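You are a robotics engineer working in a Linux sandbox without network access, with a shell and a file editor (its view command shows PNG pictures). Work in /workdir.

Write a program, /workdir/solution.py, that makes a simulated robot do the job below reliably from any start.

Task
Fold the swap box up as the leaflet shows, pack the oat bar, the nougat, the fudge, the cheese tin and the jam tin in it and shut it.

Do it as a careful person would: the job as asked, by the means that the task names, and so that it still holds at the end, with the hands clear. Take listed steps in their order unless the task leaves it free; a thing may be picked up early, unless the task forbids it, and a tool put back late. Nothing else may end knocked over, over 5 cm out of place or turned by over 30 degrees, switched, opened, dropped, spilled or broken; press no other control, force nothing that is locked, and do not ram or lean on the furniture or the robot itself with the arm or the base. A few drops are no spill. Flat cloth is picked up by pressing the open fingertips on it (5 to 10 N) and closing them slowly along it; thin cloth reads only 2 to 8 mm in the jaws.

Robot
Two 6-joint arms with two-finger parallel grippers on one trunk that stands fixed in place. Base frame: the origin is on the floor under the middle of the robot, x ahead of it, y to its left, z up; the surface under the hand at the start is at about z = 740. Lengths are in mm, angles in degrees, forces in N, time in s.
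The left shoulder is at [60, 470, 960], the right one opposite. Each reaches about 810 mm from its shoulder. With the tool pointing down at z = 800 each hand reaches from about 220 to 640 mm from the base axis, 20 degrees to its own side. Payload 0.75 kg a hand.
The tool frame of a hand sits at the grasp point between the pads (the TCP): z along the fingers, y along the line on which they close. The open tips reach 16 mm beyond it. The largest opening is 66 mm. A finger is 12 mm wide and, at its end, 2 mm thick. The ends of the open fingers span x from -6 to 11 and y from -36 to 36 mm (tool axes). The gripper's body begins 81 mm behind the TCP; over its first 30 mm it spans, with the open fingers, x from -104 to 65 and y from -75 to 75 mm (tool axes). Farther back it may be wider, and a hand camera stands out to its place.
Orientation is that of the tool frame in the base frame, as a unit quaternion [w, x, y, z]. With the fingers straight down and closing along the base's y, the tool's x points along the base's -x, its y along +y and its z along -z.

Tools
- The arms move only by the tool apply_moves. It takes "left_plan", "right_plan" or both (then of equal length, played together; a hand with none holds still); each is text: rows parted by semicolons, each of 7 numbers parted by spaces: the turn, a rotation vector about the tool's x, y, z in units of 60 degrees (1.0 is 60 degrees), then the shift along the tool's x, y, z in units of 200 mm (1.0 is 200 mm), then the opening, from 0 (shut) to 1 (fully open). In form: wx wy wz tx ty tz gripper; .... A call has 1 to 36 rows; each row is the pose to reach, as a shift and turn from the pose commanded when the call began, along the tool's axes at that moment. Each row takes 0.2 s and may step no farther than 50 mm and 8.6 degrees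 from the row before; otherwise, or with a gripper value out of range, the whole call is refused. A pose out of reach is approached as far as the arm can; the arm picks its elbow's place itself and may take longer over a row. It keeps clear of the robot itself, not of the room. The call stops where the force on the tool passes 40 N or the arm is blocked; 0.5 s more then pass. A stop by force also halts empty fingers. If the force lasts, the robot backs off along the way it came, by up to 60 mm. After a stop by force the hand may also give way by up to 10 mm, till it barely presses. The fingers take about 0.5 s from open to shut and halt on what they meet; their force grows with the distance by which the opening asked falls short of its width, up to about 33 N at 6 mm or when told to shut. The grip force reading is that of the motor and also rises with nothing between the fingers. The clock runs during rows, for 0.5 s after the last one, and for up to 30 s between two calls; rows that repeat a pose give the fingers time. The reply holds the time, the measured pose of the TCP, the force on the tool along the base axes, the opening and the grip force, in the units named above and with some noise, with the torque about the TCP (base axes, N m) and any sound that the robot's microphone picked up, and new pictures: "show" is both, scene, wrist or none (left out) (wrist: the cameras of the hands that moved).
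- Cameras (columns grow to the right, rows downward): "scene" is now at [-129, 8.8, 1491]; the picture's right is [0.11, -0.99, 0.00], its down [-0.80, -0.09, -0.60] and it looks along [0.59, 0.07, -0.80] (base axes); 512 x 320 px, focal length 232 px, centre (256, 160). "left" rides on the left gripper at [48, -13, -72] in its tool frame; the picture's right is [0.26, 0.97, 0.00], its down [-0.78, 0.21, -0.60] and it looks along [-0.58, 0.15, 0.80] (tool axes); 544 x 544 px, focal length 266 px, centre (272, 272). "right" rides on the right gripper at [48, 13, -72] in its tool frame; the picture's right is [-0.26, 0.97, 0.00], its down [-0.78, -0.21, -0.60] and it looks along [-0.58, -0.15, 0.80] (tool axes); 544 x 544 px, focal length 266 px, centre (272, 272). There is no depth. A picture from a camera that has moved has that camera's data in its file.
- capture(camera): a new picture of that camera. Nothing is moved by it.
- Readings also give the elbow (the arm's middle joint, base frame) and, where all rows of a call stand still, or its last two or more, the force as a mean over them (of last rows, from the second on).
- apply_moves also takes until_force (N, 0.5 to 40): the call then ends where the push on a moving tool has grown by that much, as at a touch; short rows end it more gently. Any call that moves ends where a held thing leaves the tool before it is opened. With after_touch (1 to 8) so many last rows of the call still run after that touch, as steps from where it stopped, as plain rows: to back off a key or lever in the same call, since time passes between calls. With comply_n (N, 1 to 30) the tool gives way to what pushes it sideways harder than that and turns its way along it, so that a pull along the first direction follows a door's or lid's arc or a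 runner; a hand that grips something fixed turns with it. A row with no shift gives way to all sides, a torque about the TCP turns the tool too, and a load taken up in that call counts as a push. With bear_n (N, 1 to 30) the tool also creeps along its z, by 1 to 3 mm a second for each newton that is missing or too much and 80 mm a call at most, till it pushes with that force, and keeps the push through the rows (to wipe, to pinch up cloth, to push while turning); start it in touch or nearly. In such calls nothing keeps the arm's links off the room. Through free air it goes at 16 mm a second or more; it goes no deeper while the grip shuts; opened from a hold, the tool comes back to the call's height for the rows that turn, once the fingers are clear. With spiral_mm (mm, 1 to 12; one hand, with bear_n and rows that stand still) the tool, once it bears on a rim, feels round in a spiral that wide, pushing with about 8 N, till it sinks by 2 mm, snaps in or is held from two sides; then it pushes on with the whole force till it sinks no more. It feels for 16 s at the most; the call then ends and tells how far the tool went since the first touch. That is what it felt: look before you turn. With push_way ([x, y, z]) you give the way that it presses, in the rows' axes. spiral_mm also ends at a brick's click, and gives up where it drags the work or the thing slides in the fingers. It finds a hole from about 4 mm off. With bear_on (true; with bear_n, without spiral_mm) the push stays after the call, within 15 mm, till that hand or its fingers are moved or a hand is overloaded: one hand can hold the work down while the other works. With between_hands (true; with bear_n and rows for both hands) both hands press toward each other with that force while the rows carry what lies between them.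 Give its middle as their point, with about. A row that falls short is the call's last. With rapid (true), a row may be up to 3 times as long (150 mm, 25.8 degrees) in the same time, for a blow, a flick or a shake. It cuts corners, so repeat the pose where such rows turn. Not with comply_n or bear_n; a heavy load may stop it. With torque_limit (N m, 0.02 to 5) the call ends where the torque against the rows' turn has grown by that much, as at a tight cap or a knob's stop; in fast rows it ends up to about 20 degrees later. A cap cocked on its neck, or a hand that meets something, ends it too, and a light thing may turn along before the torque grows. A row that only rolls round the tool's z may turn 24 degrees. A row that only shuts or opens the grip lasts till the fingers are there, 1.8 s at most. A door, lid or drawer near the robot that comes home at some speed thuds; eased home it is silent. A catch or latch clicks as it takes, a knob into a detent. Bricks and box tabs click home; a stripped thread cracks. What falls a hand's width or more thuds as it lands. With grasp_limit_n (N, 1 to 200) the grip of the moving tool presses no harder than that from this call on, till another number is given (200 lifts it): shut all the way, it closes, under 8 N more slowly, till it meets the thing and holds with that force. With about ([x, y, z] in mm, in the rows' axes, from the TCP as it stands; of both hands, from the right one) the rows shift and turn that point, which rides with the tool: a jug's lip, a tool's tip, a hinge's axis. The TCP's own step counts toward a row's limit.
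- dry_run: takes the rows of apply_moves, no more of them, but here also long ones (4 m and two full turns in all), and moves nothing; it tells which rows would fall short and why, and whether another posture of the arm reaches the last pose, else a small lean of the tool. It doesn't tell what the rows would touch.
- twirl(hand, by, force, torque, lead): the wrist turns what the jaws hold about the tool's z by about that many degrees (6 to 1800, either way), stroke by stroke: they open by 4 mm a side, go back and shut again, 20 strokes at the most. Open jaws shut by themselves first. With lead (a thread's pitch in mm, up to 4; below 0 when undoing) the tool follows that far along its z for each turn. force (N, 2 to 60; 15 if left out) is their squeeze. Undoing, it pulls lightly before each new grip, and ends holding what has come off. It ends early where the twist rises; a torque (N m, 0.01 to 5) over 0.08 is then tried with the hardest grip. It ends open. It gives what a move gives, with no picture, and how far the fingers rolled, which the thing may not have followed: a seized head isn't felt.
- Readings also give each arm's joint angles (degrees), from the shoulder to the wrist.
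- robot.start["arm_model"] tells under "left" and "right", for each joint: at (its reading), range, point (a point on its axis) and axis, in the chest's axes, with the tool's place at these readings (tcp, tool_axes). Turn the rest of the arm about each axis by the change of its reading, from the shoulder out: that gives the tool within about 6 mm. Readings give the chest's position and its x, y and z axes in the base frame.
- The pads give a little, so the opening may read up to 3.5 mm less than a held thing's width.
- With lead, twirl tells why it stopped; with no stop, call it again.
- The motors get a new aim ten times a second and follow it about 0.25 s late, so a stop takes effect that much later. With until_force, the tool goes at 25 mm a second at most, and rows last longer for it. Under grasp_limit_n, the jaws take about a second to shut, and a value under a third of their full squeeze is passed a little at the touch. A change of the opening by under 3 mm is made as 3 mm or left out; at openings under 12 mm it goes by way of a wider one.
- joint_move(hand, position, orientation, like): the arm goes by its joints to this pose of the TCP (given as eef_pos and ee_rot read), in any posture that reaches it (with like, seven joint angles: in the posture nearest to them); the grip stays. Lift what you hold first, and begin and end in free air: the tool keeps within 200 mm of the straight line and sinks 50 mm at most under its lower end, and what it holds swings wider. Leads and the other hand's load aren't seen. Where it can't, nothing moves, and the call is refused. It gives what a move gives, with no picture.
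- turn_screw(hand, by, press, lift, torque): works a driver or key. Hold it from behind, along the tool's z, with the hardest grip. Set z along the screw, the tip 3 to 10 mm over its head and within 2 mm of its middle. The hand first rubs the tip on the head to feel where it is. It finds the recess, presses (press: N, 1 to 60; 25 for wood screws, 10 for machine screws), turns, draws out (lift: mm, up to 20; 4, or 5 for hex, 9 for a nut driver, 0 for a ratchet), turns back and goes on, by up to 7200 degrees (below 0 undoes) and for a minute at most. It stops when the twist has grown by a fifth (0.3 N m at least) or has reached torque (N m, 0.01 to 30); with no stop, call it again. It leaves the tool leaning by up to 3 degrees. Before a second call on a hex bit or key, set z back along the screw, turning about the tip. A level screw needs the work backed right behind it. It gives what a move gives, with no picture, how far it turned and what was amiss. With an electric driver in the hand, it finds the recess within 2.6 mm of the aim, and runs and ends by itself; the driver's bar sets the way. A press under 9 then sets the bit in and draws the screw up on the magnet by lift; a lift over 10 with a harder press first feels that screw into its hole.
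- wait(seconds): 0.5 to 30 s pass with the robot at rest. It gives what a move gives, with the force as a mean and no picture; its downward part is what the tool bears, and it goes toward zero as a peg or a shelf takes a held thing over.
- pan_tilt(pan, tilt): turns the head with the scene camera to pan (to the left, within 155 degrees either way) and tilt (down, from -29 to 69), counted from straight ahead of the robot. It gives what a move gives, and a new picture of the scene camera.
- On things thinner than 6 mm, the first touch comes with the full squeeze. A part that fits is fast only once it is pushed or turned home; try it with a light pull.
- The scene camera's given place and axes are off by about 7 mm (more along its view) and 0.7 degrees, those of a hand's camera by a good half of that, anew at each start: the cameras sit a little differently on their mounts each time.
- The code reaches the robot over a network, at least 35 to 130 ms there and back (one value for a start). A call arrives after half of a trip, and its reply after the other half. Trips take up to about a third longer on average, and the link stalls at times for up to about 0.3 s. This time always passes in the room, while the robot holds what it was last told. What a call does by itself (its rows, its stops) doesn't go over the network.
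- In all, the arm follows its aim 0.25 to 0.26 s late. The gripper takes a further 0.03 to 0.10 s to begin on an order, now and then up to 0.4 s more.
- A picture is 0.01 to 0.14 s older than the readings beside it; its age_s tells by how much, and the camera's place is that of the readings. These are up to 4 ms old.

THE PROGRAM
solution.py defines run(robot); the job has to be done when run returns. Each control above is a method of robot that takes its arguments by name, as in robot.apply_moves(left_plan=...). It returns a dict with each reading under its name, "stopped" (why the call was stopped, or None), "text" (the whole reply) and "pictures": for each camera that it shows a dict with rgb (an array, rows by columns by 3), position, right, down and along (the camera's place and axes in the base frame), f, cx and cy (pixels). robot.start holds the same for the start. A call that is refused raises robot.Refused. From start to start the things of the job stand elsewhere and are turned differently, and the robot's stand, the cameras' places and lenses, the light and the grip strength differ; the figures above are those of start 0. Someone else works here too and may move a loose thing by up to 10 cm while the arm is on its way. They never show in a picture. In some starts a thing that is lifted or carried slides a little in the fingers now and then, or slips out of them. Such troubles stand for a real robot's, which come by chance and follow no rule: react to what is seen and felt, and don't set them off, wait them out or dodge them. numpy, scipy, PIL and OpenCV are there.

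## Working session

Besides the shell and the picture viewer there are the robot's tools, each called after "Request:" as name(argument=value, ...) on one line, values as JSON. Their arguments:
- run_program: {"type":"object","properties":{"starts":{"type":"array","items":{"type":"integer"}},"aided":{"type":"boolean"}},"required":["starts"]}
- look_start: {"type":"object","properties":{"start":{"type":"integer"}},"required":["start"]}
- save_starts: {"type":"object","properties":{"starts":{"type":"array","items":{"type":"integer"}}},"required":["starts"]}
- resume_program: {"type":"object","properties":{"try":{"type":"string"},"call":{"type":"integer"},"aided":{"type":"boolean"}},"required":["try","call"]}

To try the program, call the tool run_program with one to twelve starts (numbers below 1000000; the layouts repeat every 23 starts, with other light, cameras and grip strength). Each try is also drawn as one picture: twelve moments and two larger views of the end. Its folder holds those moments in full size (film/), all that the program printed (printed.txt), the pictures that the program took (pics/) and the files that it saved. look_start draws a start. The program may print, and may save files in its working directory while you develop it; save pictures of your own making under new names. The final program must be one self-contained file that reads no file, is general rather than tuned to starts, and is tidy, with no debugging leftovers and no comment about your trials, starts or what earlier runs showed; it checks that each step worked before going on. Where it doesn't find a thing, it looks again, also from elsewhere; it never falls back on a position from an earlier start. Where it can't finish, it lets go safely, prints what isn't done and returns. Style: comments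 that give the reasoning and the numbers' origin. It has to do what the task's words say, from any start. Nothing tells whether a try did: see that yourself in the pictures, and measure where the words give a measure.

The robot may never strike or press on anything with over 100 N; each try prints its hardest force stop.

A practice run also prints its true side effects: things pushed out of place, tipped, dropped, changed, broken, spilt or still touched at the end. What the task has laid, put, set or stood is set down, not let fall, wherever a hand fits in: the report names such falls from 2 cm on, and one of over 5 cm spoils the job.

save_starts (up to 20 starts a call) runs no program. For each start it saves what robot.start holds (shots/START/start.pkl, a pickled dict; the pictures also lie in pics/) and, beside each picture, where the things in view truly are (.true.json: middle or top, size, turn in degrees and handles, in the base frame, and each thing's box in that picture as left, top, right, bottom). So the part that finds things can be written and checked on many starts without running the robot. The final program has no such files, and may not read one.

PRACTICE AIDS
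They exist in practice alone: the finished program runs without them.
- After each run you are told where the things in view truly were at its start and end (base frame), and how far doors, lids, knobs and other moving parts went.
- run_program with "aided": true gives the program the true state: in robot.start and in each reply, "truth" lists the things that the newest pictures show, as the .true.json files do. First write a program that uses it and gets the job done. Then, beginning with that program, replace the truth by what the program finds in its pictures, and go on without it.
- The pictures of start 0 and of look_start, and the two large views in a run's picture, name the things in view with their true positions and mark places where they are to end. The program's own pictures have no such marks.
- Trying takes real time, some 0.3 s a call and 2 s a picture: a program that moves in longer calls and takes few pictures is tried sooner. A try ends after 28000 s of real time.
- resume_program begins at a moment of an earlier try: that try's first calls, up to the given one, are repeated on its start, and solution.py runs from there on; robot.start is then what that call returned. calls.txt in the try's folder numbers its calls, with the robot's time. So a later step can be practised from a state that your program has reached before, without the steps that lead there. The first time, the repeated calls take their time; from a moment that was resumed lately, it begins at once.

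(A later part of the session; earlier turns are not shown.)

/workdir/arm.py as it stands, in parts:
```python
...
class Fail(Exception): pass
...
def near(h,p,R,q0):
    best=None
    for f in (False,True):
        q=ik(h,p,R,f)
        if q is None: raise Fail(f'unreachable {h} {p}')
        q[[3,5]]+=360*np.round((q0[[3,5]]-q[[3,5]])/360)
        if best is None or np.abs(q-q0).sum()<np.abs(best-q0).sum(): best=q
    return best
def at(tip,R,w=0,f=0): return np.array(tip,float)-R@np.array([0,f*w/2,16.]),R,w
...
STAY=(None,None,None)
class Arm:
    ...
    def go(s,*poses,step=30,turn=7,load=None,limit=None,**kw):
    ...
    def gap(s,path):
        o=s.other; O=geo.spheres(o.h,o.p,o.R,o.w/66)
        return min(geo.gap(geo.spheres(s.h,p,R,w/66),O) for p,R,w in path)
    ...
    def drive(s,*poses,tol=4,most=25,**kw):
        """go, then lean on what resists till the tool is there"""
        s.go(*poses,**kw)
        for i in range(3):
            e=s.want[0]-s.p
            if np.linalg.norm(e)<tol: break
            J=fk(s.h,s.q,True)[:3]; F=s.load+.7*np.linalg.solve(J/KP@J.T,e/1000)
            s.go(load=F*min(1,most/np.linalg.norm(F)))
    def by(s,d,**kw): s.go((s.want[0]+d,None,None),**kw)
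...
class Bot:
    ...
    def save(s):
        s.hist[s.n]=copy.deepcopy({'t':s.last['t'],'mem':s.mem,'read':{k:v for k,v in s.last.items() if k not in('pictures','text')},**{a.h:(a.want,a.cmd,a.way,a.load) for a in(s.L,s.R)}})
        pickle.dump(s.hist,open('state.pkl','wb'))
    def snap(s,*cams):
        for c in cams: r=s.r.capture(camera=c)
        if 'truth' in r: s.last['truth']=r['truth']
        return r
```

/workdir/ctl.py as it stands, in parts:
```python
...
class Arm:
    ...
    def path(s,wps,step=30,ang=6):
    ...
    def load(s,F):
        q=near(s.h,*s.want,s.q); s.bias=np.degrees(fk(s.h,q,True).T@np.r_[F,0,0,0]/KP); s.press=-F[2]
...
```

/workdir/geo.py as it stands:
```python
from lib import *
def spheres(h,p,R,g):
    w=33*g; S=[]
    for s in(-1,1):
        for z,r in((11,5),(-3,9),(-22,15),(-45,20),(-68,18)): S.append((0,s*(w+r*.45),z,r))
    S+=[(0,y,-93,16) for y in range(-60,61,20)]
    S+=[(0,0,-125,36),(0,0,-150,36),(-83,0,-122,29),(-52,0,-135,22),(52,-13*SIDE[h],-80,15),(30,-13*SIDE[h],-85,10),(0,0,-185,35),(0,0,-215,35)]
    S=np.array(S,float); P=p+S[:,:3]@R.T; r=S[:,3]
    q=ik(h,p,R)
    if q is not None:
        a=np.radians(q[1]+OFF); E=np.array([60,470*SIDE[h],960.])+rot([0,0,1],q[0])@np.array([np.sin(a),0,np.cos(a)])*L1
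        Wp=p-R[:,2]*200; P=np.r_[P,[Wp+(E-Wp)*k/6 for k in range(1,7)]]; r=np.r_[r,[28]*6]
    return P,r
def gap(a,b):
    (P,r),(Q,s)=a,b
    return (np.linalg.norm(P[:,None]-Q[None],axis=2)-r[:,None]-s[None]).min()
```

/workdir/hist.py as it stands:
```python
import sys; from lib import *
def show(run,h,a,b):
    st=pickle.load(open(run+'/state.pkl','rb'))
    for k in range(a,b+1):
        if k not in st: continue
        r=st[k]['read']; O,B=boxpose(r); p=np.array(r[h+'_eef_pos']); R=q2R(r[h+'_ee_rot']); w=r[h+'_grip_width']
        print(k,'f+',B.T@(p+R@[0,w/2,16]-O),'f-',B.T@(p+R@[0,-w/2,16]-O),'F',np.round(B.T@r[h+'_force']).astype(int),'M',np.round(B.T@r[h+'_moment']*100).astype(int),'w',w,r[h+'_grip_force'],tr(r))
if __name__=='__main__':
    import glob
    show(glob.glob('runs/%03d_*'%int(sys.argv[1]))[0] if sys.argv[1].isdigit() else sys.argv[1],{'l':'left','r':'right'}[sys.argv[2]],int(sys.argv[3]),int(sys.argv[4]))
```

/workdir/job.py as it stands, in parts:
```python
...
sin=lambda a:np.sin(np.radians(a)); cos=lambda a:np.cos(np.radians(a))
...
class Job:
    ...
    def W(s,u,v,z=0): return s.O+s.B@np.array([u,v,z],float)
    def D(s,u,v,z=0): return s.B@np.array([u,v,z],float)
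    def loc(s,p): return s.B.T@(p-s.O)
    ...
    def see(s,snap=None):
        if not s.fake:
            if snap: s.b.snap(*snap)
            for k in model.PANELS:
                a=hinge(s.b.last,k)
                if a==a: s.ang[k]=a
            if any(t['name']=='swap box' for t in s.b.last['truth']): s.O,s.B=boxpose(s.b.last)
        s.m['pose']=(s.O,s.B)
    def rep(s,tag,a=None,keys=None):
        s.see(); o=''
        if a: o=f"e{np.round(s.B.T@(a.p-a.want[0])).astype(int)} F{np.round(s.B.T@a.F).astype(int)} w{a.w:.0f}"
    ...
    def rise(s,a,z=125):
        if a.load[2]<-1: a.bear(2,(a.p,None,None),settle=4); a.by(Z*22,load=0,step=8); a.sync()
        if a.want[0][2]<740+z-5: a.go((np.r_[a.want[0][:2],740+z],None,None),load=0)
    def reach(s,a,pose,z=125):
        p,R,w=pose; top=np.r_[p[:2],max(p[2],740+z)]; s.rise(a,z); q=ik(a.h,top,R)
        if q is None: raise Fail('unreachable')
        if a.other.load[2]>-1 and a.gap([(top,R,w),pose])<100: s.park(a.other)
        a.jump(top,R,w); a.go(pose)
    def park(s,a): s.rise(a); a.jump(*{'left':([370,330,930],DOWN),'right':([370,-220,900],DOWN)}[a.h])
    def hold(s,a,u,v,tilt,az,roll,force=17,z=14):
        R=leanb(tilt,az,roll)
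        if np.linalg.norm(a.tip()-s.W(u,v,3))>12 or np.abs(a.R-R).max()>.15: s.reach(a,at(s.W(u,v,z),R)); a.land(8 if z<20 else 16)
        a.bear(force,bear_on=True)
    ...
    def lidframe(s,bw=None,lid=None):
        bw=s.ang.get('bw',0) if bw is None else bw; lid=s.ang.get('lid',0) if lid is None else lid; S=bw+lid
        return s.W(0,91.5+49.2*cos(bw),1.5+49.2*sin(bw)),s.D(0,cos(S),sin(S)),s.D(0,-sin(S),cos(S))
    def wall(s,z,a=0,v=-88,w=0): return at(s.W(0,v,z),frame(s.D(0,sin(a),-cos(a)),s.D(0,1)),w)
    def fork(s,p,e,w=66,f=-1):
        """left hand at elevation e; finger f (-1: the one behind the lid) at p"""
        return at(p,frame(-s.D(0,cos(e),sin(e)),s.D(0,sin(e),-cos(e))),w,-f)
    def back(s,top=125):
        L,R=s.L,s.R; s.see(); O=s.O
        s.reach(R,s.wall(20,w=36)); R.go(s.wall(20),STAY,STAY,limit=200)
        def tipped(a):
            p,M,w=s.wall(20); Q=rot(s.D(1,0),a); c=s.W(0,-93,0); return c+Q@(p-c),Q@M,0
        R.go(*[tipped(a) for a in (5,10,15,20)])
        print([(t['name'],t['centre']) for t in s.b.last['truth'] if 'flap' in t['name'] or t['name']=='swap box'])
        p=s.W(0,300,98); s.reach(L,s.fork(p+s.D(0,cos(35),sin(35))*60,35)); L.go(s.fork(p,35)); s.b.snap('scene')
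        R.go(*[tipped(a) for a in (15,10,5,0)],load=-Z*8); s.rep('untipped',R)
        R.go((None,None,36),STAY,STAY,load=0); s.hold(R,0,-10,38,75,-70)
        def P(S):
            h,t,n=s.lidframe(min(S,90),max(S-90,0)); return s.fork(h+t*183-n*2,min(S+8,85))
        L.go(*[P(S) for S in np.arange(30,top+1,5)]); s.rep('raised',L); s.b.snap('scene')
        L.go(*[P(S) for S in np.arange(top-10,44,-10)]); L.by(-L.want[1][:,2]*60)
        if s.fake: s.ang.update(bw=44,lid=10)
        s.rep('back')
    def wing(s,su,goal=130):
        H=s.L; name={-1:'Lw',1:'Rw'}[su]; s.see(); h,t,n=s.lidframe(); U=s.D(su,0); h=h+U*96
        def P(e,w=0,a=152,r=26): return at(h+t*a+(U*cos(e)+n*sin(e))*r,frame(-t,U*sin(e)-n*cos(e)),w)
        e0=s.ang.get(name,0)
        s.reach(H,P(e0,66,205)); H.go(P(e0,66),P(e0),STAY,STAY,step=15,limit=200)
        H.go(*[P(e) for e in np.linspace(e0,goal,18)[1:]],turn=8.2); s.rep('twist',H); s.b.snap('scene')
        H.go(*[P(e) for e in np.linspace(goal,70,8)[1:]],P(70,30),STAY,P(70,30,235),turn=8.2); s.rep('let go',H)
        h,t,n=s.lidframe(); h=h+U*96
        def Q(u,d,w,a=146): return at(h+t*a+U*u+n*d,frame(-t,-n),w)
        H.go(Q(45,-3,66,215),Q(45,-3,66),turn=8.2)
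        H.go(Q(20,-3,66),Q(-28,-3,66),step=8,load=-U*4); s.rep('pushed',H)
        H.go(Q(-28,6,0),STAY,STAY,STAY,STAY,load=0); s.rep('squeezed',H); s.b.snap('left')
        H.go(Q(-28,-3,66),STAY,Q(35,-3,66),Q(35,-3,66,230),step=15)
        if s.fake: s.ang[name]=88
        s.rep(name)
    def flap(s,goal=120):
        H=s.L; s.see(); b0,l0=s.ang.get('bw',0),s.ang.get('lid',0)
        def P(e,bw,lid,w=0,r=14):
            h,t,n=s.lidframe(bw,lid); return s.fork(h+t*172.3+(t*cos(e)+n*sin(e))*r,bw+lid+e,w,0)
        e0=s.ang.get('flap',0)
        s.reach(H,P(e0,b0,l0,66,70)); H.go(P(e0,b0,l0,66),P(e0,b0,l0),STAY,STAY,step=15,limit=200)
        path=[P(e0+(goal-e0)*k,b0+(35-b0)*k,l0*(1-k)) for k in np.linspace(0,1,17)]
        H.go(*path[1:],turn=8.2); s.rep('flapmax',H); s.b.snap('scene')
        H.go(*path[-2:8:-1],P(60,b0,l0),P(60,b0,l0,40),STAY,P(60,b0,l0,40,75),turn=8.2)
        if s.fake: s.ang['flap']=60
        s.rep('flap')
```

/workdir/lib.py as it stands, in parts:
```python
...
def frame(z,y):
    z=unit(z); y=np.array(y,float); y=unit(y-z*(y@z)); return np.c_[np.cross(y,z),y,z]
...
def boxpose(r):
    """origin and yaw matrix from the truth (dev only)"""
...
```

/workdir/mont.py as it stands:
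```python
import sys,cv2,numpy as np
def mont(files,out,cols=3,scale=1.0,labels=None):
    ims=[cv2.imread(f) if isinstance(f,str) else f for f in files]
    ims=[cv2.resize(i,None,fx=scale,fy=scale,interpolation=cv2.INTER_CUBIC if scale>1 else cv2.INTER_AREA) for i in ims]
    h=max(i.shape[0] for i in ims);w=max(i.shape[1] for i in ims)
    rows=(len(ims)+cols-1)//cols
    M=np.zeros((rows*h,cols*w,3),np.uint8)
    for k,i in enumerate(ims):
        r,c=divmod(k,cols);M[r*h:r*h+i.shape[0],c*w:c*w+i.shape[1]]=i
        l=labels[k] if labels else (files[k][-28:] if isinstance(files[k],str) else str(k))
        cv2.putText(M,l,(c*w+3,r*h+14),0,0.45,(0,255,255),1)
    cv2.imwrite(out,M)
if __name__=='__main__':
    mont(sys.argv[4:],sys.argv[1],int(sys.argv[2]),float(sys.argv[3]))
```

Request:
resume_program(try="051_start0", call=291, aided=true)

```text
start 0: the program crashed; ended at 576 s after 30 calls; force stops 0; side effects: swap box right dust is still touched; swap box front is still touched; swap box inner is still touched; swap box flap is still touched; picture: runs/052_start0/film.png
truly, at the start (base frame, mm): swap box middle [438.0, 59.0, 741.0], turned 7.0 degrees; oat bar middle [308.0, -228.0, 749.0], turned -107.0 degrees; swap box inside top [438.0, 61.0, 743.0], turned 7.0 degrees; nougat middle [391.0, -214.0, 749.0], turned -106.0 degrees; fudge middle [455.0, -247.0, 748.0], turned -93.0 degrees; cheese tin middle [252.0, -349.0, 749.0], turned -81.0 degrees; jam tin middle [475.0, -328.0, 749.0], turned -88.0 degrees; swap box left side middle [313.0, 44.0, 741.0], turned to 0.0 degrees (shut 90.0, open 0.0); swap box left front ear middle [327.0, -73.0, 741.0], turned to -0.0 degrees (shut 90.0, open 0.0); swap box front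 wall middle [452.0, -56.0, 741.0], turned to -0.0 degrees (shut 90.0, open 0.0); swap box wall top middle [455.0, -84.0, 741.0], turned to -0.0 degrees (shut 90.0, open 0.0); swap box left back ear middle [299.0, 159.0, 741.0], turned to 0.0 degrees (shut 90.0, open 0.0); swap box inner wall middle [459.0, -111.0, 741.0], turned to 0.0 degrees (shut 90.0, open 0.0); swap box back wall middle [424.0, 175.0, 741.0], turned to -0.0 degrees (shut 90.0, open 0.0); swap box right side middle [563.0, 74.0, 741.0], turned to 0.0 degrees (shut 90.0, open 0.0); swap box right front ear middle [577.0, -42.0, 741.0], turned to -0.0 degrees (shut 90.0, open 0.0)
truly, at the end (base frame, mm): swap box middle [375.0, 74.0, 743.0], turned -3.0 degrees; oat bar middle [308.0, -228.0, 749.0], turned -107.0 degrees; swap box inside top [375.0, 75.0, 744.0], turned -3.0 degrees; nougat middle [391.0, -214.0, 749.0], turned -106.0 degrees; fudge middle [455.0, -247.0, 748.0], turned -93.0 degrees; cheese tin middle [252.0, -349.0, 749.0], turned -81.0 degrees; jam tin middle [475.0, -328.0, 749.0], turned -88.0 degrees; swap box inner wall middle [371.0, -11.0, 766.0], turned to 88.3 degrees (shut 90.0, open 0.0); swap box front wall middle [370.0, -18.0, 766.0], turned to 89.5 degrees (shut 90.0, open 0.0); swap box wall top middle [371.0, -15.0, 790.0], turned to 90.8 degrees (shut 90.0, open 0.0); swap box right lid wing middle [474.0, 288.0, 789.0], turned to 120.5 degrees (shut 90.0, open 0.0); swap box lid flap middle [392.0, 396.0, 803.0], turned to -21.6 degrees (shut 90.0, open 0.0); swap box left side middle [273.0, 79.0, 767.0], turned to 89.3 degrees (shut 90.0, open 0.0); swap box right side middle [477.0, 68.0, 767.0], turned to 89.9 degrees (shut 90.0, open 0.0); swap box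 lid middle [387.0, 295.0, 773.0], turned to 22.4 degrees (shut 90.0, open 0.0); swap box right back ear middle [455.0, 164.0, 768.0], turned to 77.6 degrees (shut 90.0, open 0.0)
truly, parts that move: swap box left side turns from 90 (shut) to 0 (open) degrees: 0 at the start, 0 to 90.2 on the way, 89.3 at the end; swap box left front ear turns from 90 (shut) to 0 (open) degrees: -0 at the start, -0 to -0 on the way, -0 at the end; swap box front wall turns from 90 (shut) to 0 (open) degrees: -0 at the start, -0 to 90.6 on the way, 89.5 at the end; swap box wall top turns from 90 (shut) to 0 (open) degrees: -0 at the start, -0 to 97.7 on the way, 90.8 at the end; swap box left back ear turns from 90 (shut) to 0 (open) degrees: 0 at the start, 0 to 73.9 on the way, 73.9 at the end; swap box inner wall turns from 90 (shut) to 0 (open) degrees: 0 at the start, 0 to 108.9 on the way, 88.3 at the end; swap box back wall turns from 90 (shut) to 0 (open) degrees: -0 at the start, -4.2 to 9.9 on the way, -3.6 at the end; swap box right side turns from 90 (shut) to 0 (open) degrees: 0 at the start, 0 to 90.3 on the way, 89.9 at the end
[('swap box', [369.0, 68.0, 775.0]), ('swap box lid flap', [374.0, 386.0, 876.0])]
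#300 untipped e[ 4 -3 -5] F[-6 -9  7] w8 box 370,73,-2 fw=90 wt=90 iw=90 lid=13 flap=2
#308 raised e[-1 -3  7] F[-8 10 -3] w66 box 374,75,-2 iw=88 bw=-4 lid=26
#310 back  box 374,74,-2 
== 12 @ 310
WARN LIMIT 314 left [ 10.3  40.9 102.  -67.1  78.7 185.1]
  ! 315 left hand out of reach, approached as far as the arm can: row 18 (row 18: joint 6 at its end (1 is at the shoulder); short by 6.0 mm and 10.0 degrees)
Traceback (most recent call last):
  File "solution.py", line 13, in run
    f()
    ~^^
  File "solution.py", line 8, in s13
    def s13(): j.hold(*H3,force=20,z=14); j.wing(1)
                                          ~~~~~~^^^
  File "/workdir/job.py", line 206, in wing
    H.go(*[P(e) for e in np.linspace(e0,goal,18)[1:]],turn=8.2); s.rep('twist',H); s.b.snap('scene')
    ~~~~^^^^^^^^^^^^^^^^^^^^^^^^^^^^^^^^^^^^^^^^^^^^^^^^^^^^^^^
  File "/workdir/arm.py", line 62, in go
    s.b.call('apply_moves',**kw)
    ~~~~~~~~^^^^^^^^^^^^^^^^^^^^
  File "/workdir/arm.py", line 105, in call
    s.L.reset(); s.R.reset(); s.save(); raise Fail('stopped')
                                        ^^^^^^^^^^^^^^^^^^^^^
arm.Fail: stopped
```

```bash
cd /workdir && python3 hist.py 52 l 296 310 | cut -c1-75,100-220; python3 mont.py /tmp/m.png 2 1.4 runs/052_start0/pics/*scene.png
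```

```text
296 f+ [ -4.3 261.  169.6] f- [ -4.3 261.  169.6] F [ 5 -3 -2] M [-12 -12  8, 775]y-1t20 iw=91 fw=90 wt=89 lid=-1 Rs=90 Ls=90
297 f+ [-10.5 354.3 131.1] f- [-10.8 317.3 185.6] F [ 0 -1  3] M [18 -4  4] 776]y-1t20 iw=91 fw=90 wt=89 Rs=90 Ls=90 lid=-3
298 f+ [-10.8 353.7 131. ] f- [-10.9 317.  185.8] F [0 0 0] M [23 -7  6] w 6]y-1t20 iw=91 fw=90 wt=89 Rs=90 Ls=90 lid=-3
299 f+ [ -7.8 303.4 100.8] f- [ -8.2 266.5 155.4] F [2 1 3] M [-12  12 -13] 776]y-1t20 iw=91 fw=90 wt=89 lid=-3 Rs=90 Ls=90
300 f+ [-13.3 299.9  99.8] f- [-12.8 263.  154.4] F [1 0 2] M [-21  13 -13] 746]y-2t3 iw=90 fw=90 wt=90 flap=2 lid=13 Rs=90 Ls=90
301 f+ [-12.5 306.7  99.7] f- [-12.2 269.8 154.3] F [0 1 3] M [-11  11 -12] 761]y-2t12 iw=88 fw=89 wt=91 flap=2 lid=3 Rs=90 Ls=90
302 f+ [-14.5 308.1  99.5] f- [-14.3 271.2 154.1] F [1 1 2] M [-13   9 -13] 812]y-2t4 wt=91 flap=2 iw=88 fw=89 lid=4 Rs=90 Ls=90
303 f+ [-13.  299.5  99. ] f- [-13.  262.7 153.7] F [0 1 2] M [-7  9 -9] w 9]y-1t11 flap=2 lid=4 wt=91 iw=88 fw=89 Ls=90 Rs=90 Lbe=74
304 f+ [-13.6 298.6  98.9] f- [-13.4 261.7 153.5] F [0 1 2] M [-7  6 -8] w 4]y-1t8 flap=2 iw=88 fw=89 wt=91 lid=6 Rs=90 Ls=90 Rbe=77 bw=7
305 f+ [-13.5 297.4  98.7] f- [-13.4 260.5 153.3] F [1 1 1] M [-8  8 -9] w 0]y-1t5 flap=2 iw=88 fw=89 wt=91 lid=9 Rs=90 Ls=90 Rbe=77 bw=10
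306 f+ [-13.7 297.4  98.6] f- [-13.6 260.5 153.2] F [0 0 2] M [-11   7 -11] 750]y-1t5 flap=2 iw=88 fw=89 wt=91 lid=9 Rs=90 Ls=90 Rbe=77 bw=10
307 f+ [-13.9 297.2  98.5] f- [-13.7 260.3 153.1] F [-1  0  2] M [-12   5  75, 748]y-2t4 flap=2 iw=88 fw=90 wt=91 Rs=90 lid=11 Ls=90 Rbe=77 bw=10
308 f+ [ -4.7 -17.2 207.9] f- [ -5.2 -82.8 214.7] F [-8 10 -3] M [-23  -9  75, 747]y-2t3 iw=88 fw=89 wt=91 Rs=90 Ls=89 Rbe=78 bw=-4 Lbe=74 lid=26
309 f+ [ -0.2 257.5 165.8] f- [ -0.7 205.3 206.1] F [0 0 3] M [ 14 -16   8] 745]y-2t2 iw=88 fw=89 wt=91 Rs=90 Ls=89 flap=1 Rbe=78 bw=-4 lid=26
310 f+ [ -2.9 294.8 214.1] f- [ -3.2 242.9 254.7] F [ 0  0 -6] M [ -2 -14  74, 745]y-2t2 iw=88 fw=89 wt=91 Rs=90 Ls=89 Rbe=78 bw=-4 flap=1 lid=26
```

View /tmp/m.png

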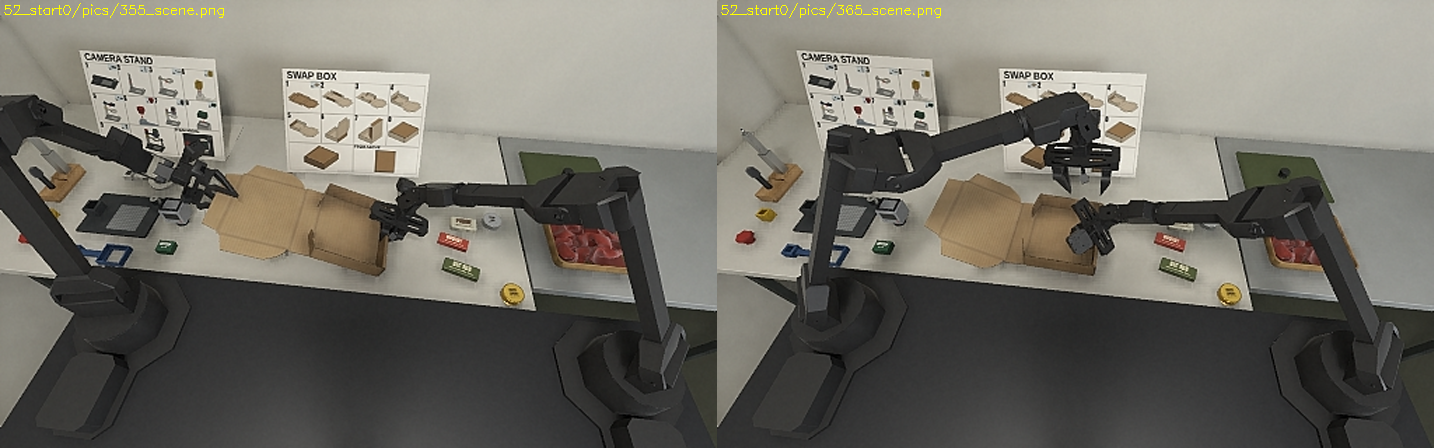

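```bash
cd /workdir
python3 - <<'E'
s=open('job.py').read()
s=s.replace("        R.go((None,None,36),STAY,STAY,load=0); s.hold(R,0,-10,38,75,-70)\n","")
s=s.replace("for a in (15,10,5,0)],load=-Z*8)","for a in (15,10,5,0,-3)],load=-Z*8)")
s=s.replace("L.by(-L.want[1][:,2]*60)\n","L.by(-L.want[1][:,2]*60)\n        R.go(tipped(0),load=0); R.go((None,None,40),STAY,STAY); s.rise(R)\n")
s=s.replace("def back(s,top=125)","def back(s,top=100)")
a=s.index("    def wing(s"); b=s.index("    def flap(s")
s=s[:a]+'''    def flip(s,H,poses):
        """jaws are symmetric: the half turn that keeps the last joint farthest from its ends"""
        def worst(M):
            q=ik(H.h,poses[0][0],poses[0][1]@M); m=0
            for p,R,w in poses: q=near(H.h,p,R@M,q); m=max(m,abs(q[5]))
            return m
        return min((np.eye(3),rot(Z,180)),key=worst)
    def squeeze(s,H,name,h,t,U,n,d=30,u=-28,depth=24):
        """h: top end of the hinge, t: along it toward the hand, U: where the panel points when flat, n: where it points at 90"""
        M=np.eye(3)
        def Q(u,d,w,a=-depth): return at(h+t*a+U*u+n*d,frame(-t,n)@M,w)
        M=s.flip(H,[Q(0,0,0)]); u0=14+max(0,45*cos(s.ang.get(name,75)))
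        s.reach(H,Q(u0,d-33,66,45),z=60); H.go(Q(u0,d-33,66),step=15)
        H.go(Q(u,d-33,66),step=8,load=-U*4); s.rep('pushed',H)
        H.go(Q(u,6,0),STAY,STAY,STAY,STAY,load=0,limit=200); s.rep('squeezed',H)
        H.go(Q(u,d-33,66),STAY,Q(u0,d-33,66),Q(u0,d-33,66,55),step=15)
        if s.fake: s.ang[name]=88
        s.rep(name)
    def earsq(s,H,su,sv):
        s.see(); s.squeeze(H,{-1:'L',1:'R'}[su]+{-1:'f',1:'b'}[sv]+'e',s.W(su*101.5,sv*88,48),Z,s.D(0,sv),s.D(-su,0),d=34,u=-32)
    def wing(s,su,goal=125):
        H=s.L; name={-1:'Lw',1:'Rw'}[su]; s.see(); h,t,n=s.lidframe(); U=s.D(su,0); h=h+U*96; M=np.eye(3)
        def P(e,w=0,a=152,r=26): return at(h+t*a+(U*cos(e)+n*sin(e))*r,frame(-t,U*sin(e)-n*cos(e))@M,w)
        e0=s.ang.get(name,0); M=s.flip(H,[P(e) for e in np.linspace(e0,goal,5)])
        s.reach(H,P(e0,66,215)); H.go(P(e0,66),P(e0),STAY,STAY,step=15,limit=200)
        H.go(*[P(e) for e in np.linspace(e0,goal,18)[1:]],turn=8.2); s.rep('twist',H); s.b.snap('scene')
        H.go(*[P(e) for e in np.linspace(goal,70,8)[1:]],P(70,30),STAY,P(70,30,235),turn=8.2); s.rep('let go',H)
        if s.fake: s.ang[name]=65
        h,t,n=s.lidframe(); s.squeeze(H,name,h+U*96+t*170,t,U,n)
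'''+s[b:]
open('job.py','w').write(s)
E
cat > solution.py <<'E'
import sys,os; sys.path.insert(0,'/workdir')
from job import *
def run(robot):
    j=Job(robot); L,R=j.L,j.R
    if j.fake: j.O=np.array([364,77,740.]); j.B=np.eye(3); j.ang.update(Ls=90,Rs=90,Lfe=90,Rfe=90,Lbe=75,Rbe=75,fw=90,wt=90,iw=90)
    H3=(R,0,-10,38,75,-70)
    def s12(): j.park(L); j.hold(*H3); j.earsq(L,1,1); j.earsq(L,-1,1); j.park(L)
    def s13(): j.back()
    def s14(): j.hold(*H3,force=20,z=14); j.wing(1)
    def s15(): j.hold(*H3,force=20); j.wing(-1)
    def s16(): j.flap()
    for k,f in enumerate([s12,s13,s14,s15,s16],12):
        if j.m.get('done',0)>=k: continue
        f()
        j.m['done']=k; j.b.save(); print('==',k,'@',j.b.n)
E
python3 fake.py 0 2>&1 | tail -22
```

```text
Traceback (most recent call last):
  File "/workdir/fake.py", line 55, in <module>
    f=Fake(int(sys.argv[1]) if len(sys.argv)>1 else 0); runpy.run_path('/workdir/solution.py')['run'](f); pr('calls',f.n,'t',f.t); pickle.dump(f.log,open('/tmp/fk/log.pkl','wb'))
                                                        ~~~~~~~~~~~~~~~~~~~~~~~~~~~~~~~~~~~~~~~~~~~~~^^^
  File "/workdir/solution.py", line 14, in run
    f()
    ~^^
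  File "/workdir/solution.py", line 7, in s12
    def s12(): j.park(L); j.hold(*H3); j.earsq(L,1,1); j.earsq(L,-1,1); j.park(L)
                                                       ~~~~~~~^^^^^^^^
  File "/workdir/job.py", line 220, in earsq
    s.see(); s.squeeze(H,{-1:'L',1:'R'}[su]+{-1:'f',1:'b'}[sv]+'e',s.W(su*101.5,sv*88,48),Z,s.D(0,sv),s.D(-su,0),d=34,u=-32)
             ~~~~~~~~~^^^^^^^^^^^^^^^^^^^^^^^^^^^^^^^^^^^^^^^^^^^^^^^^^^^^^^^^^^^^^^^^^^^^^^^^^^^^^^^^^^^^^^^^^^^^^^^^^^^^^^
  File "/workdir/job.py", line 214, in squeeze
    H.go(Q(u,d-33,66),step=8,load=-U*4); s.rep('pushed',H)
    ~~~~^^^^^^^^^^^^^^^^^^^^^^^^^^^^^^^
  File "/workdir/arm.py", line 45, in go
    if s.gap(path)<min(0,s.gap([s.want])-2): raise Fail('hands')
                                             ^^^^^^^^^^^^^^^^^^^
arm.Fail: hands
```

```bash
cd /workdir && sed -i 's/j.hold(\*H3); j.earsq/j.hold(R,0,-35,38,90,-45); j.earsq/' solution.py; python3 fake.py 0 2>&1 | tail -12
```

```text
  WARN call 16 {'hands': np.float64(8.0)}
  WARN call 17 {'hands': np.float64(5.0)}
  WARN call 18 {'hands': np.float64(11.0)}
== 12 @ 20
== 13 @ 37
== 14 @ 53
== 15 @ 72
== 16 @ 77
calls 77 t 148.90000000000006
```

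```bash
cd /workdir && python3 - <<'E'
s=open('job.py').read()
s=s.replace("""            return m
        return min((np.eye(3)""","""            return max(m-165,-H.gap([(p,R@M,w) for p,R,w in poses]))
        return min((np.eye(3)""")
s=s.replace("M=s.flip(H,[Q(0,0,0)])","M=s.flip(H,[Q(u,0,66)])")
open('job.py','w').write(s)
E
python3 fake.py 0 2>&1 | tail -12
```

```text
== 12 @ 20
== 13 @ 37
== 14 @ 53
== 15 @ 72
== 16 @ 77
calls 77 t 153.49999999999983
```

Request:
resume_program(try="051_start0", call=291, aided=true)

```text
start 0: the program crashed; ended at 636 s after 58 calls; force stops 1, the hardest at 40 N; side effects: rig camera tipped; rig camera was pushed out of place; swap box front is still touched; swap box inner is still touched; picture: runs/053_start0/film.png
truly, at the start (base frame, mm): swap box middle [438.0, 59.0, 741.0], turned 7.0 degrees; oat bar middle [308.0, -228.0, 749.0], turned -107.0 degrees; swap box inside top [438.0, 61.0, 743.0], turned 7.0 degrees; nougat middle [391.0, -214.0, 749.0], turned -106.0 degrees; fudge middle [455.0, -247.0, 748.0], turned -93.0 degrees; cheese tin middle [252.0, -349.0, 749.0], turned -81.0 degrees; jam tin middle [475.0, -328.0, 749.0], turned -88.0 degrees; swap box left side middle [313.0, 44.0, 741.0], turned to 0.0 degrees (shut 90.0, open 0.0); swap box left front ear middle [327.0, -73.0, 741.0], turned to -0.0 degrees (shut 90.0, open 0.0); swap box front wall middle [452.0, -56.0, 741.0], turned to -0.0 degrees (shut 90.0, open 0.0); swap box wall top middle [455.0, -84.0, 741.0], turned to -0.0 degrees (shut 90.0, open 0.0); swap box left back ear middle [299.0, 159.0, 741.0], turned to 0.0 degrees (shut 90.0, open 0.0); swap box inner wall middle [459.0, -111.0, 741.0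], turned to 0.0 degrees (shut 90.0, open 0.0); swap box back wall middle [424.0, 175.0, 741.0], turned to -0.0 degrees (shut 90.0, open 0.0); swap box right side middle [563.0, 74.0, 741.0], turned to 0.0 degrees (shut 90.0, open 0.0); swap box right front ear middle [577.0, -42.0, 741.0], turned to -0.0 degrees (shut 90.0, open 0.0)
truly, at the end (base frame, mm): swap box middle [370.0, 75.0, 742.0], turned -2.0 degrees; oat bar middle [308.0, -228.0, 749.0], turned -107.0 degrees; swap box inside top [370.0, 77.0, 743.0], turned -2.0 degrees; nougat middle [391.0, -214.0, 749.0], turned -106.0 degrees; fudge middle [455.0, -247.0, 748.0], turned -93.0 degrees; cheese tin middle [252.0, -349.0, 749.0], turned -81.0 degrees; jam tin middle [475.0, -328.0, 749.0], turned -88.0 degrees; swap box inner wall middle [367.0, -9.0, 766.0], turned to 85.0 degrees (shut 90.0, open 0.0); swap box front wall middle [367.0, -17.0, 766.0], turned to 89.5 degrees (shut 90.0, open 0.0); swap box wall top middle [367.0, -13.0, 790.0], turned to 94.2 degrees (shut 90.0, open 0.0); swap box right side middle [472.0, 72.0, 766.0], turned to 89.7 degrees (shut 90.0, open 0.0); swap box left side middle [269.0, 79.0, 766.0], turned to 89.8 degrees (shut 90.0, open 0.0); swap box right lid wing middle [483.0, 293.0, 785.0], turned to 63.2 degrees (shut 90.0, open 0.0); swap box lid flap middle [381.0, 401.0, 797.0], turned to -7.0 degrees (shut 90.0, open 0.0); swap box left back ear middle [299.0, 165.0, 767.0], turned to 91.2 degrees (shut 90.0, open 0.0); swap box back wall middle [374.0, 192.0, 742.0], turned to -1.0 degrees (shut 90.0, open 0.0)
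truly, parts that move: swap box left side turns from 90 (shut) to 0 (open) degrees: 0 at the start, 0 to 90.2 on the way, 89.8 at the end; swap box left front ear turns from 90 (shut) to 0 (open) degrees: -0 at the start, -0 to -0 on the way, -0 at the end; swap box front wall turns from 90 (shut) to 0 (open) degrees: -0 at the start, -0 to 90.5 on the way, 89.5 at the end; swap box wall top turns from 90 (shut) to 0 (open) degrees: -0 at the start, -0 to 95.1 on the way, 94.2 at the end; swap box left back ear turns from 90 (shut) to 0 (open) degrees: 0 at the start, 0 to 91.3 on the way, 91.2 at the end; swap box inner wall turns from 90 (shut) to 0 (open) degrees: 0 at the start, 0 to 91 on the way, 85 at the end; swap box back wall turns from 90 (shut) to 0 (open) degrees: -0 at the start, -2.9 to 0.1 on the way, -1 at the end; swap box right side turns from 90 (shut) to 0 (open) degrees: 0 at the start, 0 to 91.6 on the way, 89.7 at the end
#301 pushed e[ -6 -15   2] F[-9  7  1] w66 box 365,75,-0 fw=89 iw=84 Rbe=104
#302 squeezed e[ -2 -10   0] F[ 12 -15  -3] w2 box 360,74,3 Rs=92 Rbe=78
#303 Rbe  box 360,74,3 Rbe=61
#307 pushed e[-3 -2  1] F[-3  7  2] w66 box 360,74,3 
#308 squeezed e[-2 -3  1] F[-3  2  3] w9 box 359,74,3 
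#309 Lbe  box 359,74,3 
== 12 @ 311
[('swap box', [364.0, 67.0, 773.0]), ('swap box lid flap', [350.0, 386.0, 872.0])]
#322 untipped e[ 3 -2 -1] F[ -7 -13  10] w8 box 365,73,1 Rs=90 iw=86 lid=24 flap=2
#323 raised e[0 2 6] F[-7  7 -4] w66 box 366,74,1 lid=21 Lbe=91
#328 back  box 368,76,-1 bw=-2
== 13 @ 328
#337 twist e[ 3 -1 -1] F[ 8  2 -8] w2 box 369,76,-1 lid=18 Rw=126 flap=-21
#338 let go e[ 2  0 -2] F[ 0  1 -6] w30 box 370,76,-1 flap=-7
  ! 342 stopped in row 2 (left hand): the force on the tool passed its limit at 40 N (the readings are from after the stop); the commanded pose is now the mea
Traceback (most recent call last):
  File "solution.py", line 14, in run
    f()
    ~^^
  File "solution.py", line 9, in s14
    def s14(): j.hold(*H3,force=20,z=14); j.wing(1)
                                          ~~~~~~^^^
  File "/workdir/job.py", line 229, in wing
    h,t,n=s.lidframe(); s.squeeze(H,name,h+U*96+t*170,t,U,n)
                        ~~~~~~~~~^^^^^^^^^^^^^^^^^^^^^^^^^^^
  File "/workdir/job.py", line 214, in squeeze
    H.go(Q(u,d-33,66),step=8,load=-U*4); s.rep('pushed',H)
    ~~~~^^^^^^^^^^^^^^^^^^^^^^^^^^^^^^^
  File "/workdir/arm.py", line 62, in go
    s.b.call('apply_moves',**kw)
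    ~~~~~~~~^^^^^^^^^^^^^^^^^^^^
  File "/workdir/arm.py", line 105, in call
    s.L.reset(); s.R.reset(); s.save(); raise Fail('stopped')
                                        ^^^^^^^^^^^^^^^^^^^^^
arm.Fail: stopped
```

```bash
cd /workdir && python3 - <<'E'
s=open('job.py').read()
s=s.replace("H.go(Q(u,d-33,66),step=8,load=-U*4); s.rep('pushed',H)","H.drive(Q(u,d-33,66),step=8,tol=5,most=8); s.rep('pushed',H)")
s=s.replace("H.go(Q(u,6,0),STAY,STAY,STAY,STAY,load=0,limit=200); s.rep('squeezed',H)\n        H.go(Q(u,d-33,66),STAY,","H.go(Q(u,6,0),STAY,STAY,STAY,STAY,load=0,limit=200); s.rep('squeezed',H)\n        H.go(Q(u,6,30),Q(u+15,d-33,66),")
s=s.replace("        s.rep('back')\n","        s.rep('back')\n        if s.ang['bw']<30: raise Fail('back')\n")
open('job.py','w').write(s)
E
sed -i 's/j.earsq(L,-1,1); j.park(L)/j.earsq(L,-1,1); j.park(L); j.see(["scene"])/' solution.py; python3 fake.py 0 2>&1 | tail -3
```

```text
== 15 @ 73
== 16 @ 78
calls 78 t 154.5999999999998
```

Request:
resume_program(try="051_start0", call=291, aided=true)

```text
start 0: the program crashed; ended at 600 s after 44 calls; force stops 0; side effects: none; picture: runs/054_start0/film.png
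truly, at the start (base frame, mm): swap box middle [438.0, 59.0, 741.0], turned 7.0 degrees; oat bar middle [308.0, -228.0, 749.0], turned -107.0 degrees; swap box inside top [438.0, 61.0, 743.0], turned 7.0 degrees; nougat middle [391.0, -214.0, 749.0], turned -106.0 degrees; fudge middle [455.0, -247.0, 748.0], turned -93.0 degrees; cheese tin middle [252.0, -349.0, 749.0], turned -81.0 degrees; jam tin middle [475.0, -328.0, 749.0], turned -88.0 degrees; swap box left side middle [313.0, 44.0, 741.0], turned to 0.0 degrees (shut 90.0, open 0.0); swap box left front ear middle [327.0, -73.0, 741.0], turned to -0.0 degrees (shut 90.0, open 0.0); swap box front wall middle [452.0, -56.0, 741.0], turned to -0.0 degrees (shut 90.0, open 0.0); swap box wall top middle [455.0, -84.0, 741.0], turned to -0.0 degrees (shut 90.0, open 0.0); swap box left back ear middle [299.0, 159.0, 741.0], turned to 0.0 degrees (shut 90.0, open 0.0); swap box inner wall middle [459.0, -111.0, 741.0], turned to 0.0 degrees (shut 90.0, open 0.0); swap box back wall middle [424.0, 175.0, 741.0], turned to -0.0 degrees (shut 90.0, open 0.0); swap box right side middle [563.0, 74.0, 741.0], turned to 0.0 degrees (shut 90.0, open 0.0); swap box right front ear middle [577.0, -42.0, 741.0], turned to -0.0 degrees (shut 90.0, open 0.0)
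truly, at the end (base frame, mm): swap box middle [370.0, 73.0, 741.0], turned -4.0 degrees; oat bar middle [308.0, -228.0, 749.0], turned -107.0 degrees; swap box inside top [370.0, 75.0, 743.0], turned -4.0 degrees; nougat middle [391.0, -214.0, 749.0], turned -106.0 degrees; fudge middle [455.0, -247.0, 748.0], turned -93.0 degrees; cheese tin middle [252.0, -349.0, 749.0], turned -81.0 degrees; jam tin middle [475.0, -328.0, 749.0], turned -88.0 degrees; swap box wall top middle [364.0, -15.0, 790.0], turned to 94.1 degrees (shut 90.0, open 0.0); swap box front wall middle [363.0, -18.0, 766.0], turned to 89.4 degrees (shut 90.0, open 0.0); swap box inner wall middle [364.0, -11.0, 766.0], turned to 85.1 degrees (shut 90.0, open 0.0); swap box right side middle [471.0, 66.0, 766.0], turned to 90.6 degrees (shut 90.0, open 0.0); swap box lid flap middle [392.0, 383.0, 845.0], turned to 1.4 degrees (shut 90.0, open 0.0); swap box left side middle [268.0, 80.0, 766.0], turned to 89.8 degrees (shut 90.0, open 0.0); swap box lid middle [385.0, 287.0, 800.0], turned to -1.5 degrees (shut 90.0, open 0.0); swap box left back ear middle [302.0, 165.0, 766.0], turned to 93.9 degrees (shut 90.0, open 0.0); swap box right back ear middle [450.0, 156.0, 766.0], turned to 90.8 degrees (shut 90.0, open 0.0)
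truly, parts that move: swap box left side turns from 90 (shut) to 0 (open) degrees: 0 at the start, 0 to 91.6 on the way, 89.8 at the end; swap box left front ear turns from 90 (shut) to 0 (open) degrees: -0 at the start, -0 to -0 on the way, -0 at the end; swap box front wall turns from 90 (shut) to 0 (open) degrees: -0 at the start, -0 to 90.5 on the way, 89.4 at the end; swap box wall top turns from 90 (shut) to 0 (open) degrees: -0 at the start, -0 to 95.1 on the way, 94.1 at the end; swap box left back ear turns from 90 (shut) to 0 (open) degrees: 0 at the start, 0 to 94.1 on the way, 93.9 at the end; swap box inner wall turns from 90 (shut) to 0 (open) degrees: 0 at the start, 0 to 91 on the way, 85.1 at the end; swap box back wall turns from 90 (shut) to 0 (open) degrees: -0 at the start, -1.6 to 89.5 on the way, 26.4 at the end; swap box right side turns from 90 (shut) to 0 (open) degrees: 0 at the start, 0 to 90.6 on the way, 90.6 at the end
#301 pushed e[3 0 0] F[-7  7  3] w66 box 365,74,-0 fw=89 iw=84 Rbe=144
#302 squeezed e[ 3 -3 -1] F[ 12 -11  -1] w8 box 365,74,-0 Rbe=172
#303 Rbe  box 365,74,-0 Rbe=91
#307 pushed e[ 3 -2  2] F[-3  7  1] w66 box 365,74,-0 Ls=92
#308 squeezed e[-1 -4  2] F[-4  4  4] w9 box 365,74,-0 
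#309 Lbe  box 365,74,-0 Ls=90
== 12 @ 311
[('swap box', [366.0, 68.0, 775.0]), ('swap box lid flap', [370.0, 386.0, 876.0])]
#322 untipped e[ 3 -1 -1] F[ -5 -11   8] w8 box 369,73,-2 iw=86 lid=12 Lbe=94
#323 raised e[-1  0  7] F[-7  8 -4] w66 box 369,73,-3 
#328 back  box 370,73,-4 lid=-2
Traceback (most recent call last):
  File "solution.py", line 14, in run
    f()
    ~^^
  File "solution.py", line 8, in s13
    def s13(): j.back()
               ~~~~~~^^
  File "/workdir/job.py", line 201, in back
    if s.ang['bw']<30: raise Fail('back')
                       ^^^^^^^^^^^^^^^^^^
arm.Fail: back
```

```bash
cd /workdir
python3 - <<'E'
import pickle
st=pickle.load(open('runs/054_start0/state.pkl','rb'))
print([t for t in st[328]['read']['truth'] if t['name']=='swap box lid'])
s=open('job.py').read()
s=s.replace("s.O,s.B=boxpose(s.b.last)\n        s.m","s.O,s.B=boxpose(s.b.last)\n            for t in s.b.last['truth']:\n                if t['name']=='swap box lid': p=s.loc(t['pivot']); s.ang['bw']=np.degrees(np.arctan2(p[2]-1.5,p[1]-91.5))\n        s.m")
a=s.index("        L.go(*[P(S) for S in np.arange(top-10"); b=s.index("        R.go(tipped(0),load=0)")
s=s[:a]+'''        def G(bw,lid,w=0,a=186):
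            h,t,n=s.lidframe(bw,lid); return s.fork(h+t*a+s.D(uL,0),bw+lid,w,0)
        L.go(G(88,10,66),step=15); L.go(G(88,10),STAY,STAY,limit=200)
        L.go(*[G(88-70*k,10+85*k) for k in np.linspace(0,1,10)[1:]]); s.b.snap('scene'); s.rep('lidmax',L)
        L.go(G(25,70),G(30,48),G(30,48,50),STAY,G(30,48,50,250))
'''+s[b:]
s=s.replace("def back(s,top=100):\n        L,R=s.L,s.R; s.see(); O=s.O","def back(s,top=100,uL=-40,uR=40):\n        L,R=s.L,s.R; s.see()")
s=s.replace("def wall(s,z,a=0,v=-88,w=0): return at(s.W(0,v,z)","def wall(s,z,a=0,v=-88,w=0,u=0): return at(s.W(u,v,z)")
s=s.replace("s.reach(R,s.wall(20,w=36)); R.go(s.wall(20),","s.reach(R,s.wall(20,w=36,u=uR)); R.go(s.wall(20,u=uR),").replace("p,M,w=s.wall(20);","p,M,w=s.wall(20,u=uR);")
s=s.replace("p=s.W(0,300,98)","p=s.W(uL,300,98)").replace("s.fork(h+t*183-n*2,","s.fork(h+t*183-n*2+s.D(uL,0),")
s=s.replace("        print([(t['name'],t['centre']) for t in s.b.last['truth'] if 'flap' in t['name'] or t['name']=='swap box'])\n","")
s=s.replace("s.ang.update(bw=44,lid=10)","s.ang.update(bw=30,lid=48)").replace("if s.ang['bw']<30: raise","if s.ang['bw']+s.ang['lid']<50: raise")
s=s.replace("        s.rep('back')\n","        s.b.snap('scene'); s.rep('back')\n")
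s=s.replace("b0+(35-b0)*k,l0*(1-k))","b0+(20-b0)*k,l0+(20-l0)*k)")
open('job.py','w').write(s)
E
python3 fake.py 0 2>&1 | tail -12; grep -n "" runs/054_start0/calls.txt | sed -n 310,322p;  python3 -c "
import pickle; st=pickle.load(open('runs/054_start0/state.pkl','rb')); print([(k,st[k]['t']) for k in (310,311,312)])"
```

```text
[{'name': 'swap box lid', 'centre': [385.0, 287.0, 800.0], 'moves': 'turns', 'axis': [1.0, -0.07, 0.0], 'pivot': [379.0, 208.0, 763.0], 'now': -1.5, 'shut_open': [90.0, 0.0]}]
== 12 @ 20
== 13 @ 39
== 14 @ 56
== 15 @ 75
  WARN left body near lid -11 at flapmax
  WARN left body near flap -12 at flapmax
  WARN left body near Rw -13 at flapmax
WARN LIMIT 79 left [-55.4  38.7  55.   30.7 123.6 -47. ]
  WARN call 80 {'joint left': array([-56.,  38.,  57.,  30., 122., -48.])}
== 16 @ 80
calls 80 t 164.9999999999993
310:310 557.2 s apply_moves
311:311 559.4 s apply_moves
312:312 560.9 s apply_moves
313:313 565.0 s apply_moves
314:314 565.8 s apply_moves
315:315 569.6 s apply_moves
316:316 569.7 s capture
317:317 571.3 s apply_moves
318:318 572.5 s apply_moves
319:319 573.6 s apply_moves
320:320 579.0 s apply_moves
321:321 580.2 s apply_moves
322:322 581.6 s apply_moves
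[(310, 565.8), (311, 569.6), (312, 571.3)]
```

```bash
cd /workdir && sed -i 's/b0+(20-b0)\*k,l0+(20-l0)\*k)/b0+(15-b0)*k,l0+(18-l0)*k)/; s/def flap(s,goal=120)/def flap(s,goal=115)/' job.py; python3 fake.py 0 2>&1 | tail -3; echo /workdir/runs/054_start0 12 > resume.txt
```

```text
  WARN call 80 {'joint left': array([-56.,  38.,  57.,  30., 122., -48.])}
== 16 @ 80
calls 80 t 164.9999999999993
```

Request:
resume_program(try="054_start0", call=315, aided=true)

```text
start 0: the program ran to its end; ended at 683 s after 59 calls; force stops 0; side effects: swap box front is still touched; swap box roll is still touched; picture: runs/055_start0/film.png
truly, at the start (base frame, mm): swap box middle [438.0, 59.0, 741.0], turned 7.0 degrees; oat bar middle [308.0, -228.0, 749.0], turned -107.0 degrees; swap box inside top [438.0, 61.0, 743.0], turned 7.0 degrees; nougat middle [391.0, -214.0, 749.0], turned -106.0 degrees; fudge middle [455.0, -247.0, 748.0], turned -93.0 degrees; cheese tin middle [252.0, -349.0, 749.0], turned -81.0 degrees; jam tin middle [475.0, -328.0, 749.0], turned -88.0 degrees; swap box left side middle [313.0, 44.0, 741.0], turned to 0.0 degrees (shut 90.0, open 0.0); swap box left front ear middle [327.0, -73.0, 741.0], turned to -0.0 degrees (shut 90.0, open 0.0); swap box front wall middle [452.0, -56.0, 741.0], turned to -0.0 degrees (shut 90.0, open 0.0); swap box wall top middle [455.0, -84.0, 741.0], turned to -0.0 degrees (shut 90.0, open 0.0); swap box left back ear middle [299.0, 159.0, 741.0], turned to 0.0 degrees (shut 90.0, open 0.0); swap box inner wall middle [459.0, -111.0, 741.0], turned to 0.0 degrees (shut 90.0, open 0.0); swap box back wall middle [424.0, 175.0, 741.0], turned to -0.0 degrees (shut 90.0,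 open 0.0); swap box right side middle [563.0, 74.0, 741.0], turned to 0.0 degrees (shut 90.0, open 0.0); swap box right front ear middle [577.0, -42.0, 741.0], turned to -0.0 degrees (shut 90.0, open 0.0)
truly, at the end (base frame, mm): swap box middle [372.0, 72.0, 742.0], turned -6.0 degrees; oat bar middle [308.0, -228.0, 749.0], turned -107.0 degrees; swap box inside top [372.0, 74.0, 743.0], turned -6.0 degrees; nougat middle [391.0, -214.0, 749.0], turned -106.0 degrees; fudge middle [455.0, -247.0, 748.0], turned -93.0 degrees; cheese tin middle [252.0, -349.0, 749.0], turned -81.0 degrees; jam tin middle [475.0, -328.0, 749.0], turned -88.0 degrees; swap box inner wall middle [363.0, -12.0, 766.0], turned to 84.5 degrees (shut 90.0, open 0.0); swap box front wall middle [362.0, -19.0, 766.0], turned to 89.5 degrees (shut 90.0, open 0.0); swap box wall top middle [362.0, -16.0, 790.0], turned to 94.6 degrees (shut 90.0, open 0.0); swap box left side middle [271.0, 83.0, 766.0], turned to 89.8 degrees (shut 90.0, open 0.0); swap box right side middle [473.0, 61.0, 766.0], turned to 90.5 degrees (shut 90.0, open 0.0); swap box left back ear middle [308.0, 166.0, 766.0], turned to 93.8 degrees (shut 90.0, open 0.0); swap box right back ear middle [455.0, 151.0, 766.0], turned to 90.7 degrees (shut 90.0, open 0.0); swap box back wall middle [385.0, 186.0, 749.0], turned to 16.2 degrees (shut 90.0, open 0.0); swap box lid flap middle [397.0, 304.0, 916.0], turned to 53.6 degrees (shut 90.0, open 0.0)
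truly, parts that move: swap box left side turns from 90 (shut) to 0 (open) degrees: 0 at the start, 0 to 91.6 on the way, 89.8 at the end; swap box left front ear turns from 90 (shut) to 0 (open) degrees: -0 at the start, -0 to -0 on the way, -0 at the end; swap box front wall turns from 90 (shut) to 0 (open) degrees: -0 at the start, -0 to 90.5 on the way, 89.5 at the end; swap box wall top turns from 90 (shut) to 0 (open) degrees: -0 at the start, -0 to 95.1 on the way, 94.6 at the end; swap box left back ear turns from 90 (shut) to 0 (open) degrees: 0 at the start, 0 to 94 on the way, 93.8 at the end; swap box inner wall turns from 90 (shut) to 0 (open) degrees: 0 at the start, 0 to 91 on the way, 84.5 at the end; swap box back wall turns from 90 (shut) to 0 (open) degrees: -0 at the start, -1.6 to 89.1 on the way, 16.2 at the end; swap box right side turns from 90 (shut) to 0 (open) degrees: 0 at the start, 0 to 90.6 on the way, 90.5 at the end
#322 untipped e[ 3 -2 -1] F[ -7 -11   7] w8 box 368,73,-2 iw=86 bw=17 lid=12 Lbe=94
#323 raised e[-1  2  9] F[-6  8 -3] w66 box 368,73,-2 bw=89
#326 lidmax e[-1  0 11] F[-5  7  2] w2 box 368,74,-2 bw=22 lid=91 flap=-2
#330 back  box 368,74,-4 bw=33 lid=40
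== 13 @ 330
#339 twist e[ 3  3 -1] F[13 -3 -2] w2 box 369,72,-5 lid=37 Rw=124 flap=-24
#340 let go e[0 2 0] F[ 2  0 -5] w30 box 370,72,-5 bw=35 flap=-9
#344 pushed e[ 3 -1  2] F[11 -2 -1] w66 box 370,72,-5 lid=35 Rw=63
#345 squeezed e[3 1 3] F[-9  4 -1] w2 box 370,72,-5 bw=39
#346 Rw  box 370,72,-5 
== 14 @ 346
#351 twist e[-3 -4  1] F[-8  4 -1] w2 box 371,72,-6 bw=41 Lw=120 flap=-26
#352 let go e[-1 -3  1] F[ 1 -2 -4] w30 box 371,72,-6 bw=40 flap=-10
#356 pushed e[1 1 1] F[-6  2 -1] w66 box 372,72,-6 bw=30 lid=41 Lw=60
#357 squeezed e[2 5 1] F[-5  4  0] w2 box 372,71,-6 bw=34
#358 Lw  box 372,72,-6 iw=84
== 15 @ 358
#362 flapmax e[ 8 -5  3] F[-7  7  4] w2 box 372,72,-6 bw=-1 lid=38 flap=108
#363 flap  box 372,72,-6 bw=16 flap=54
== 16 @ 363
```

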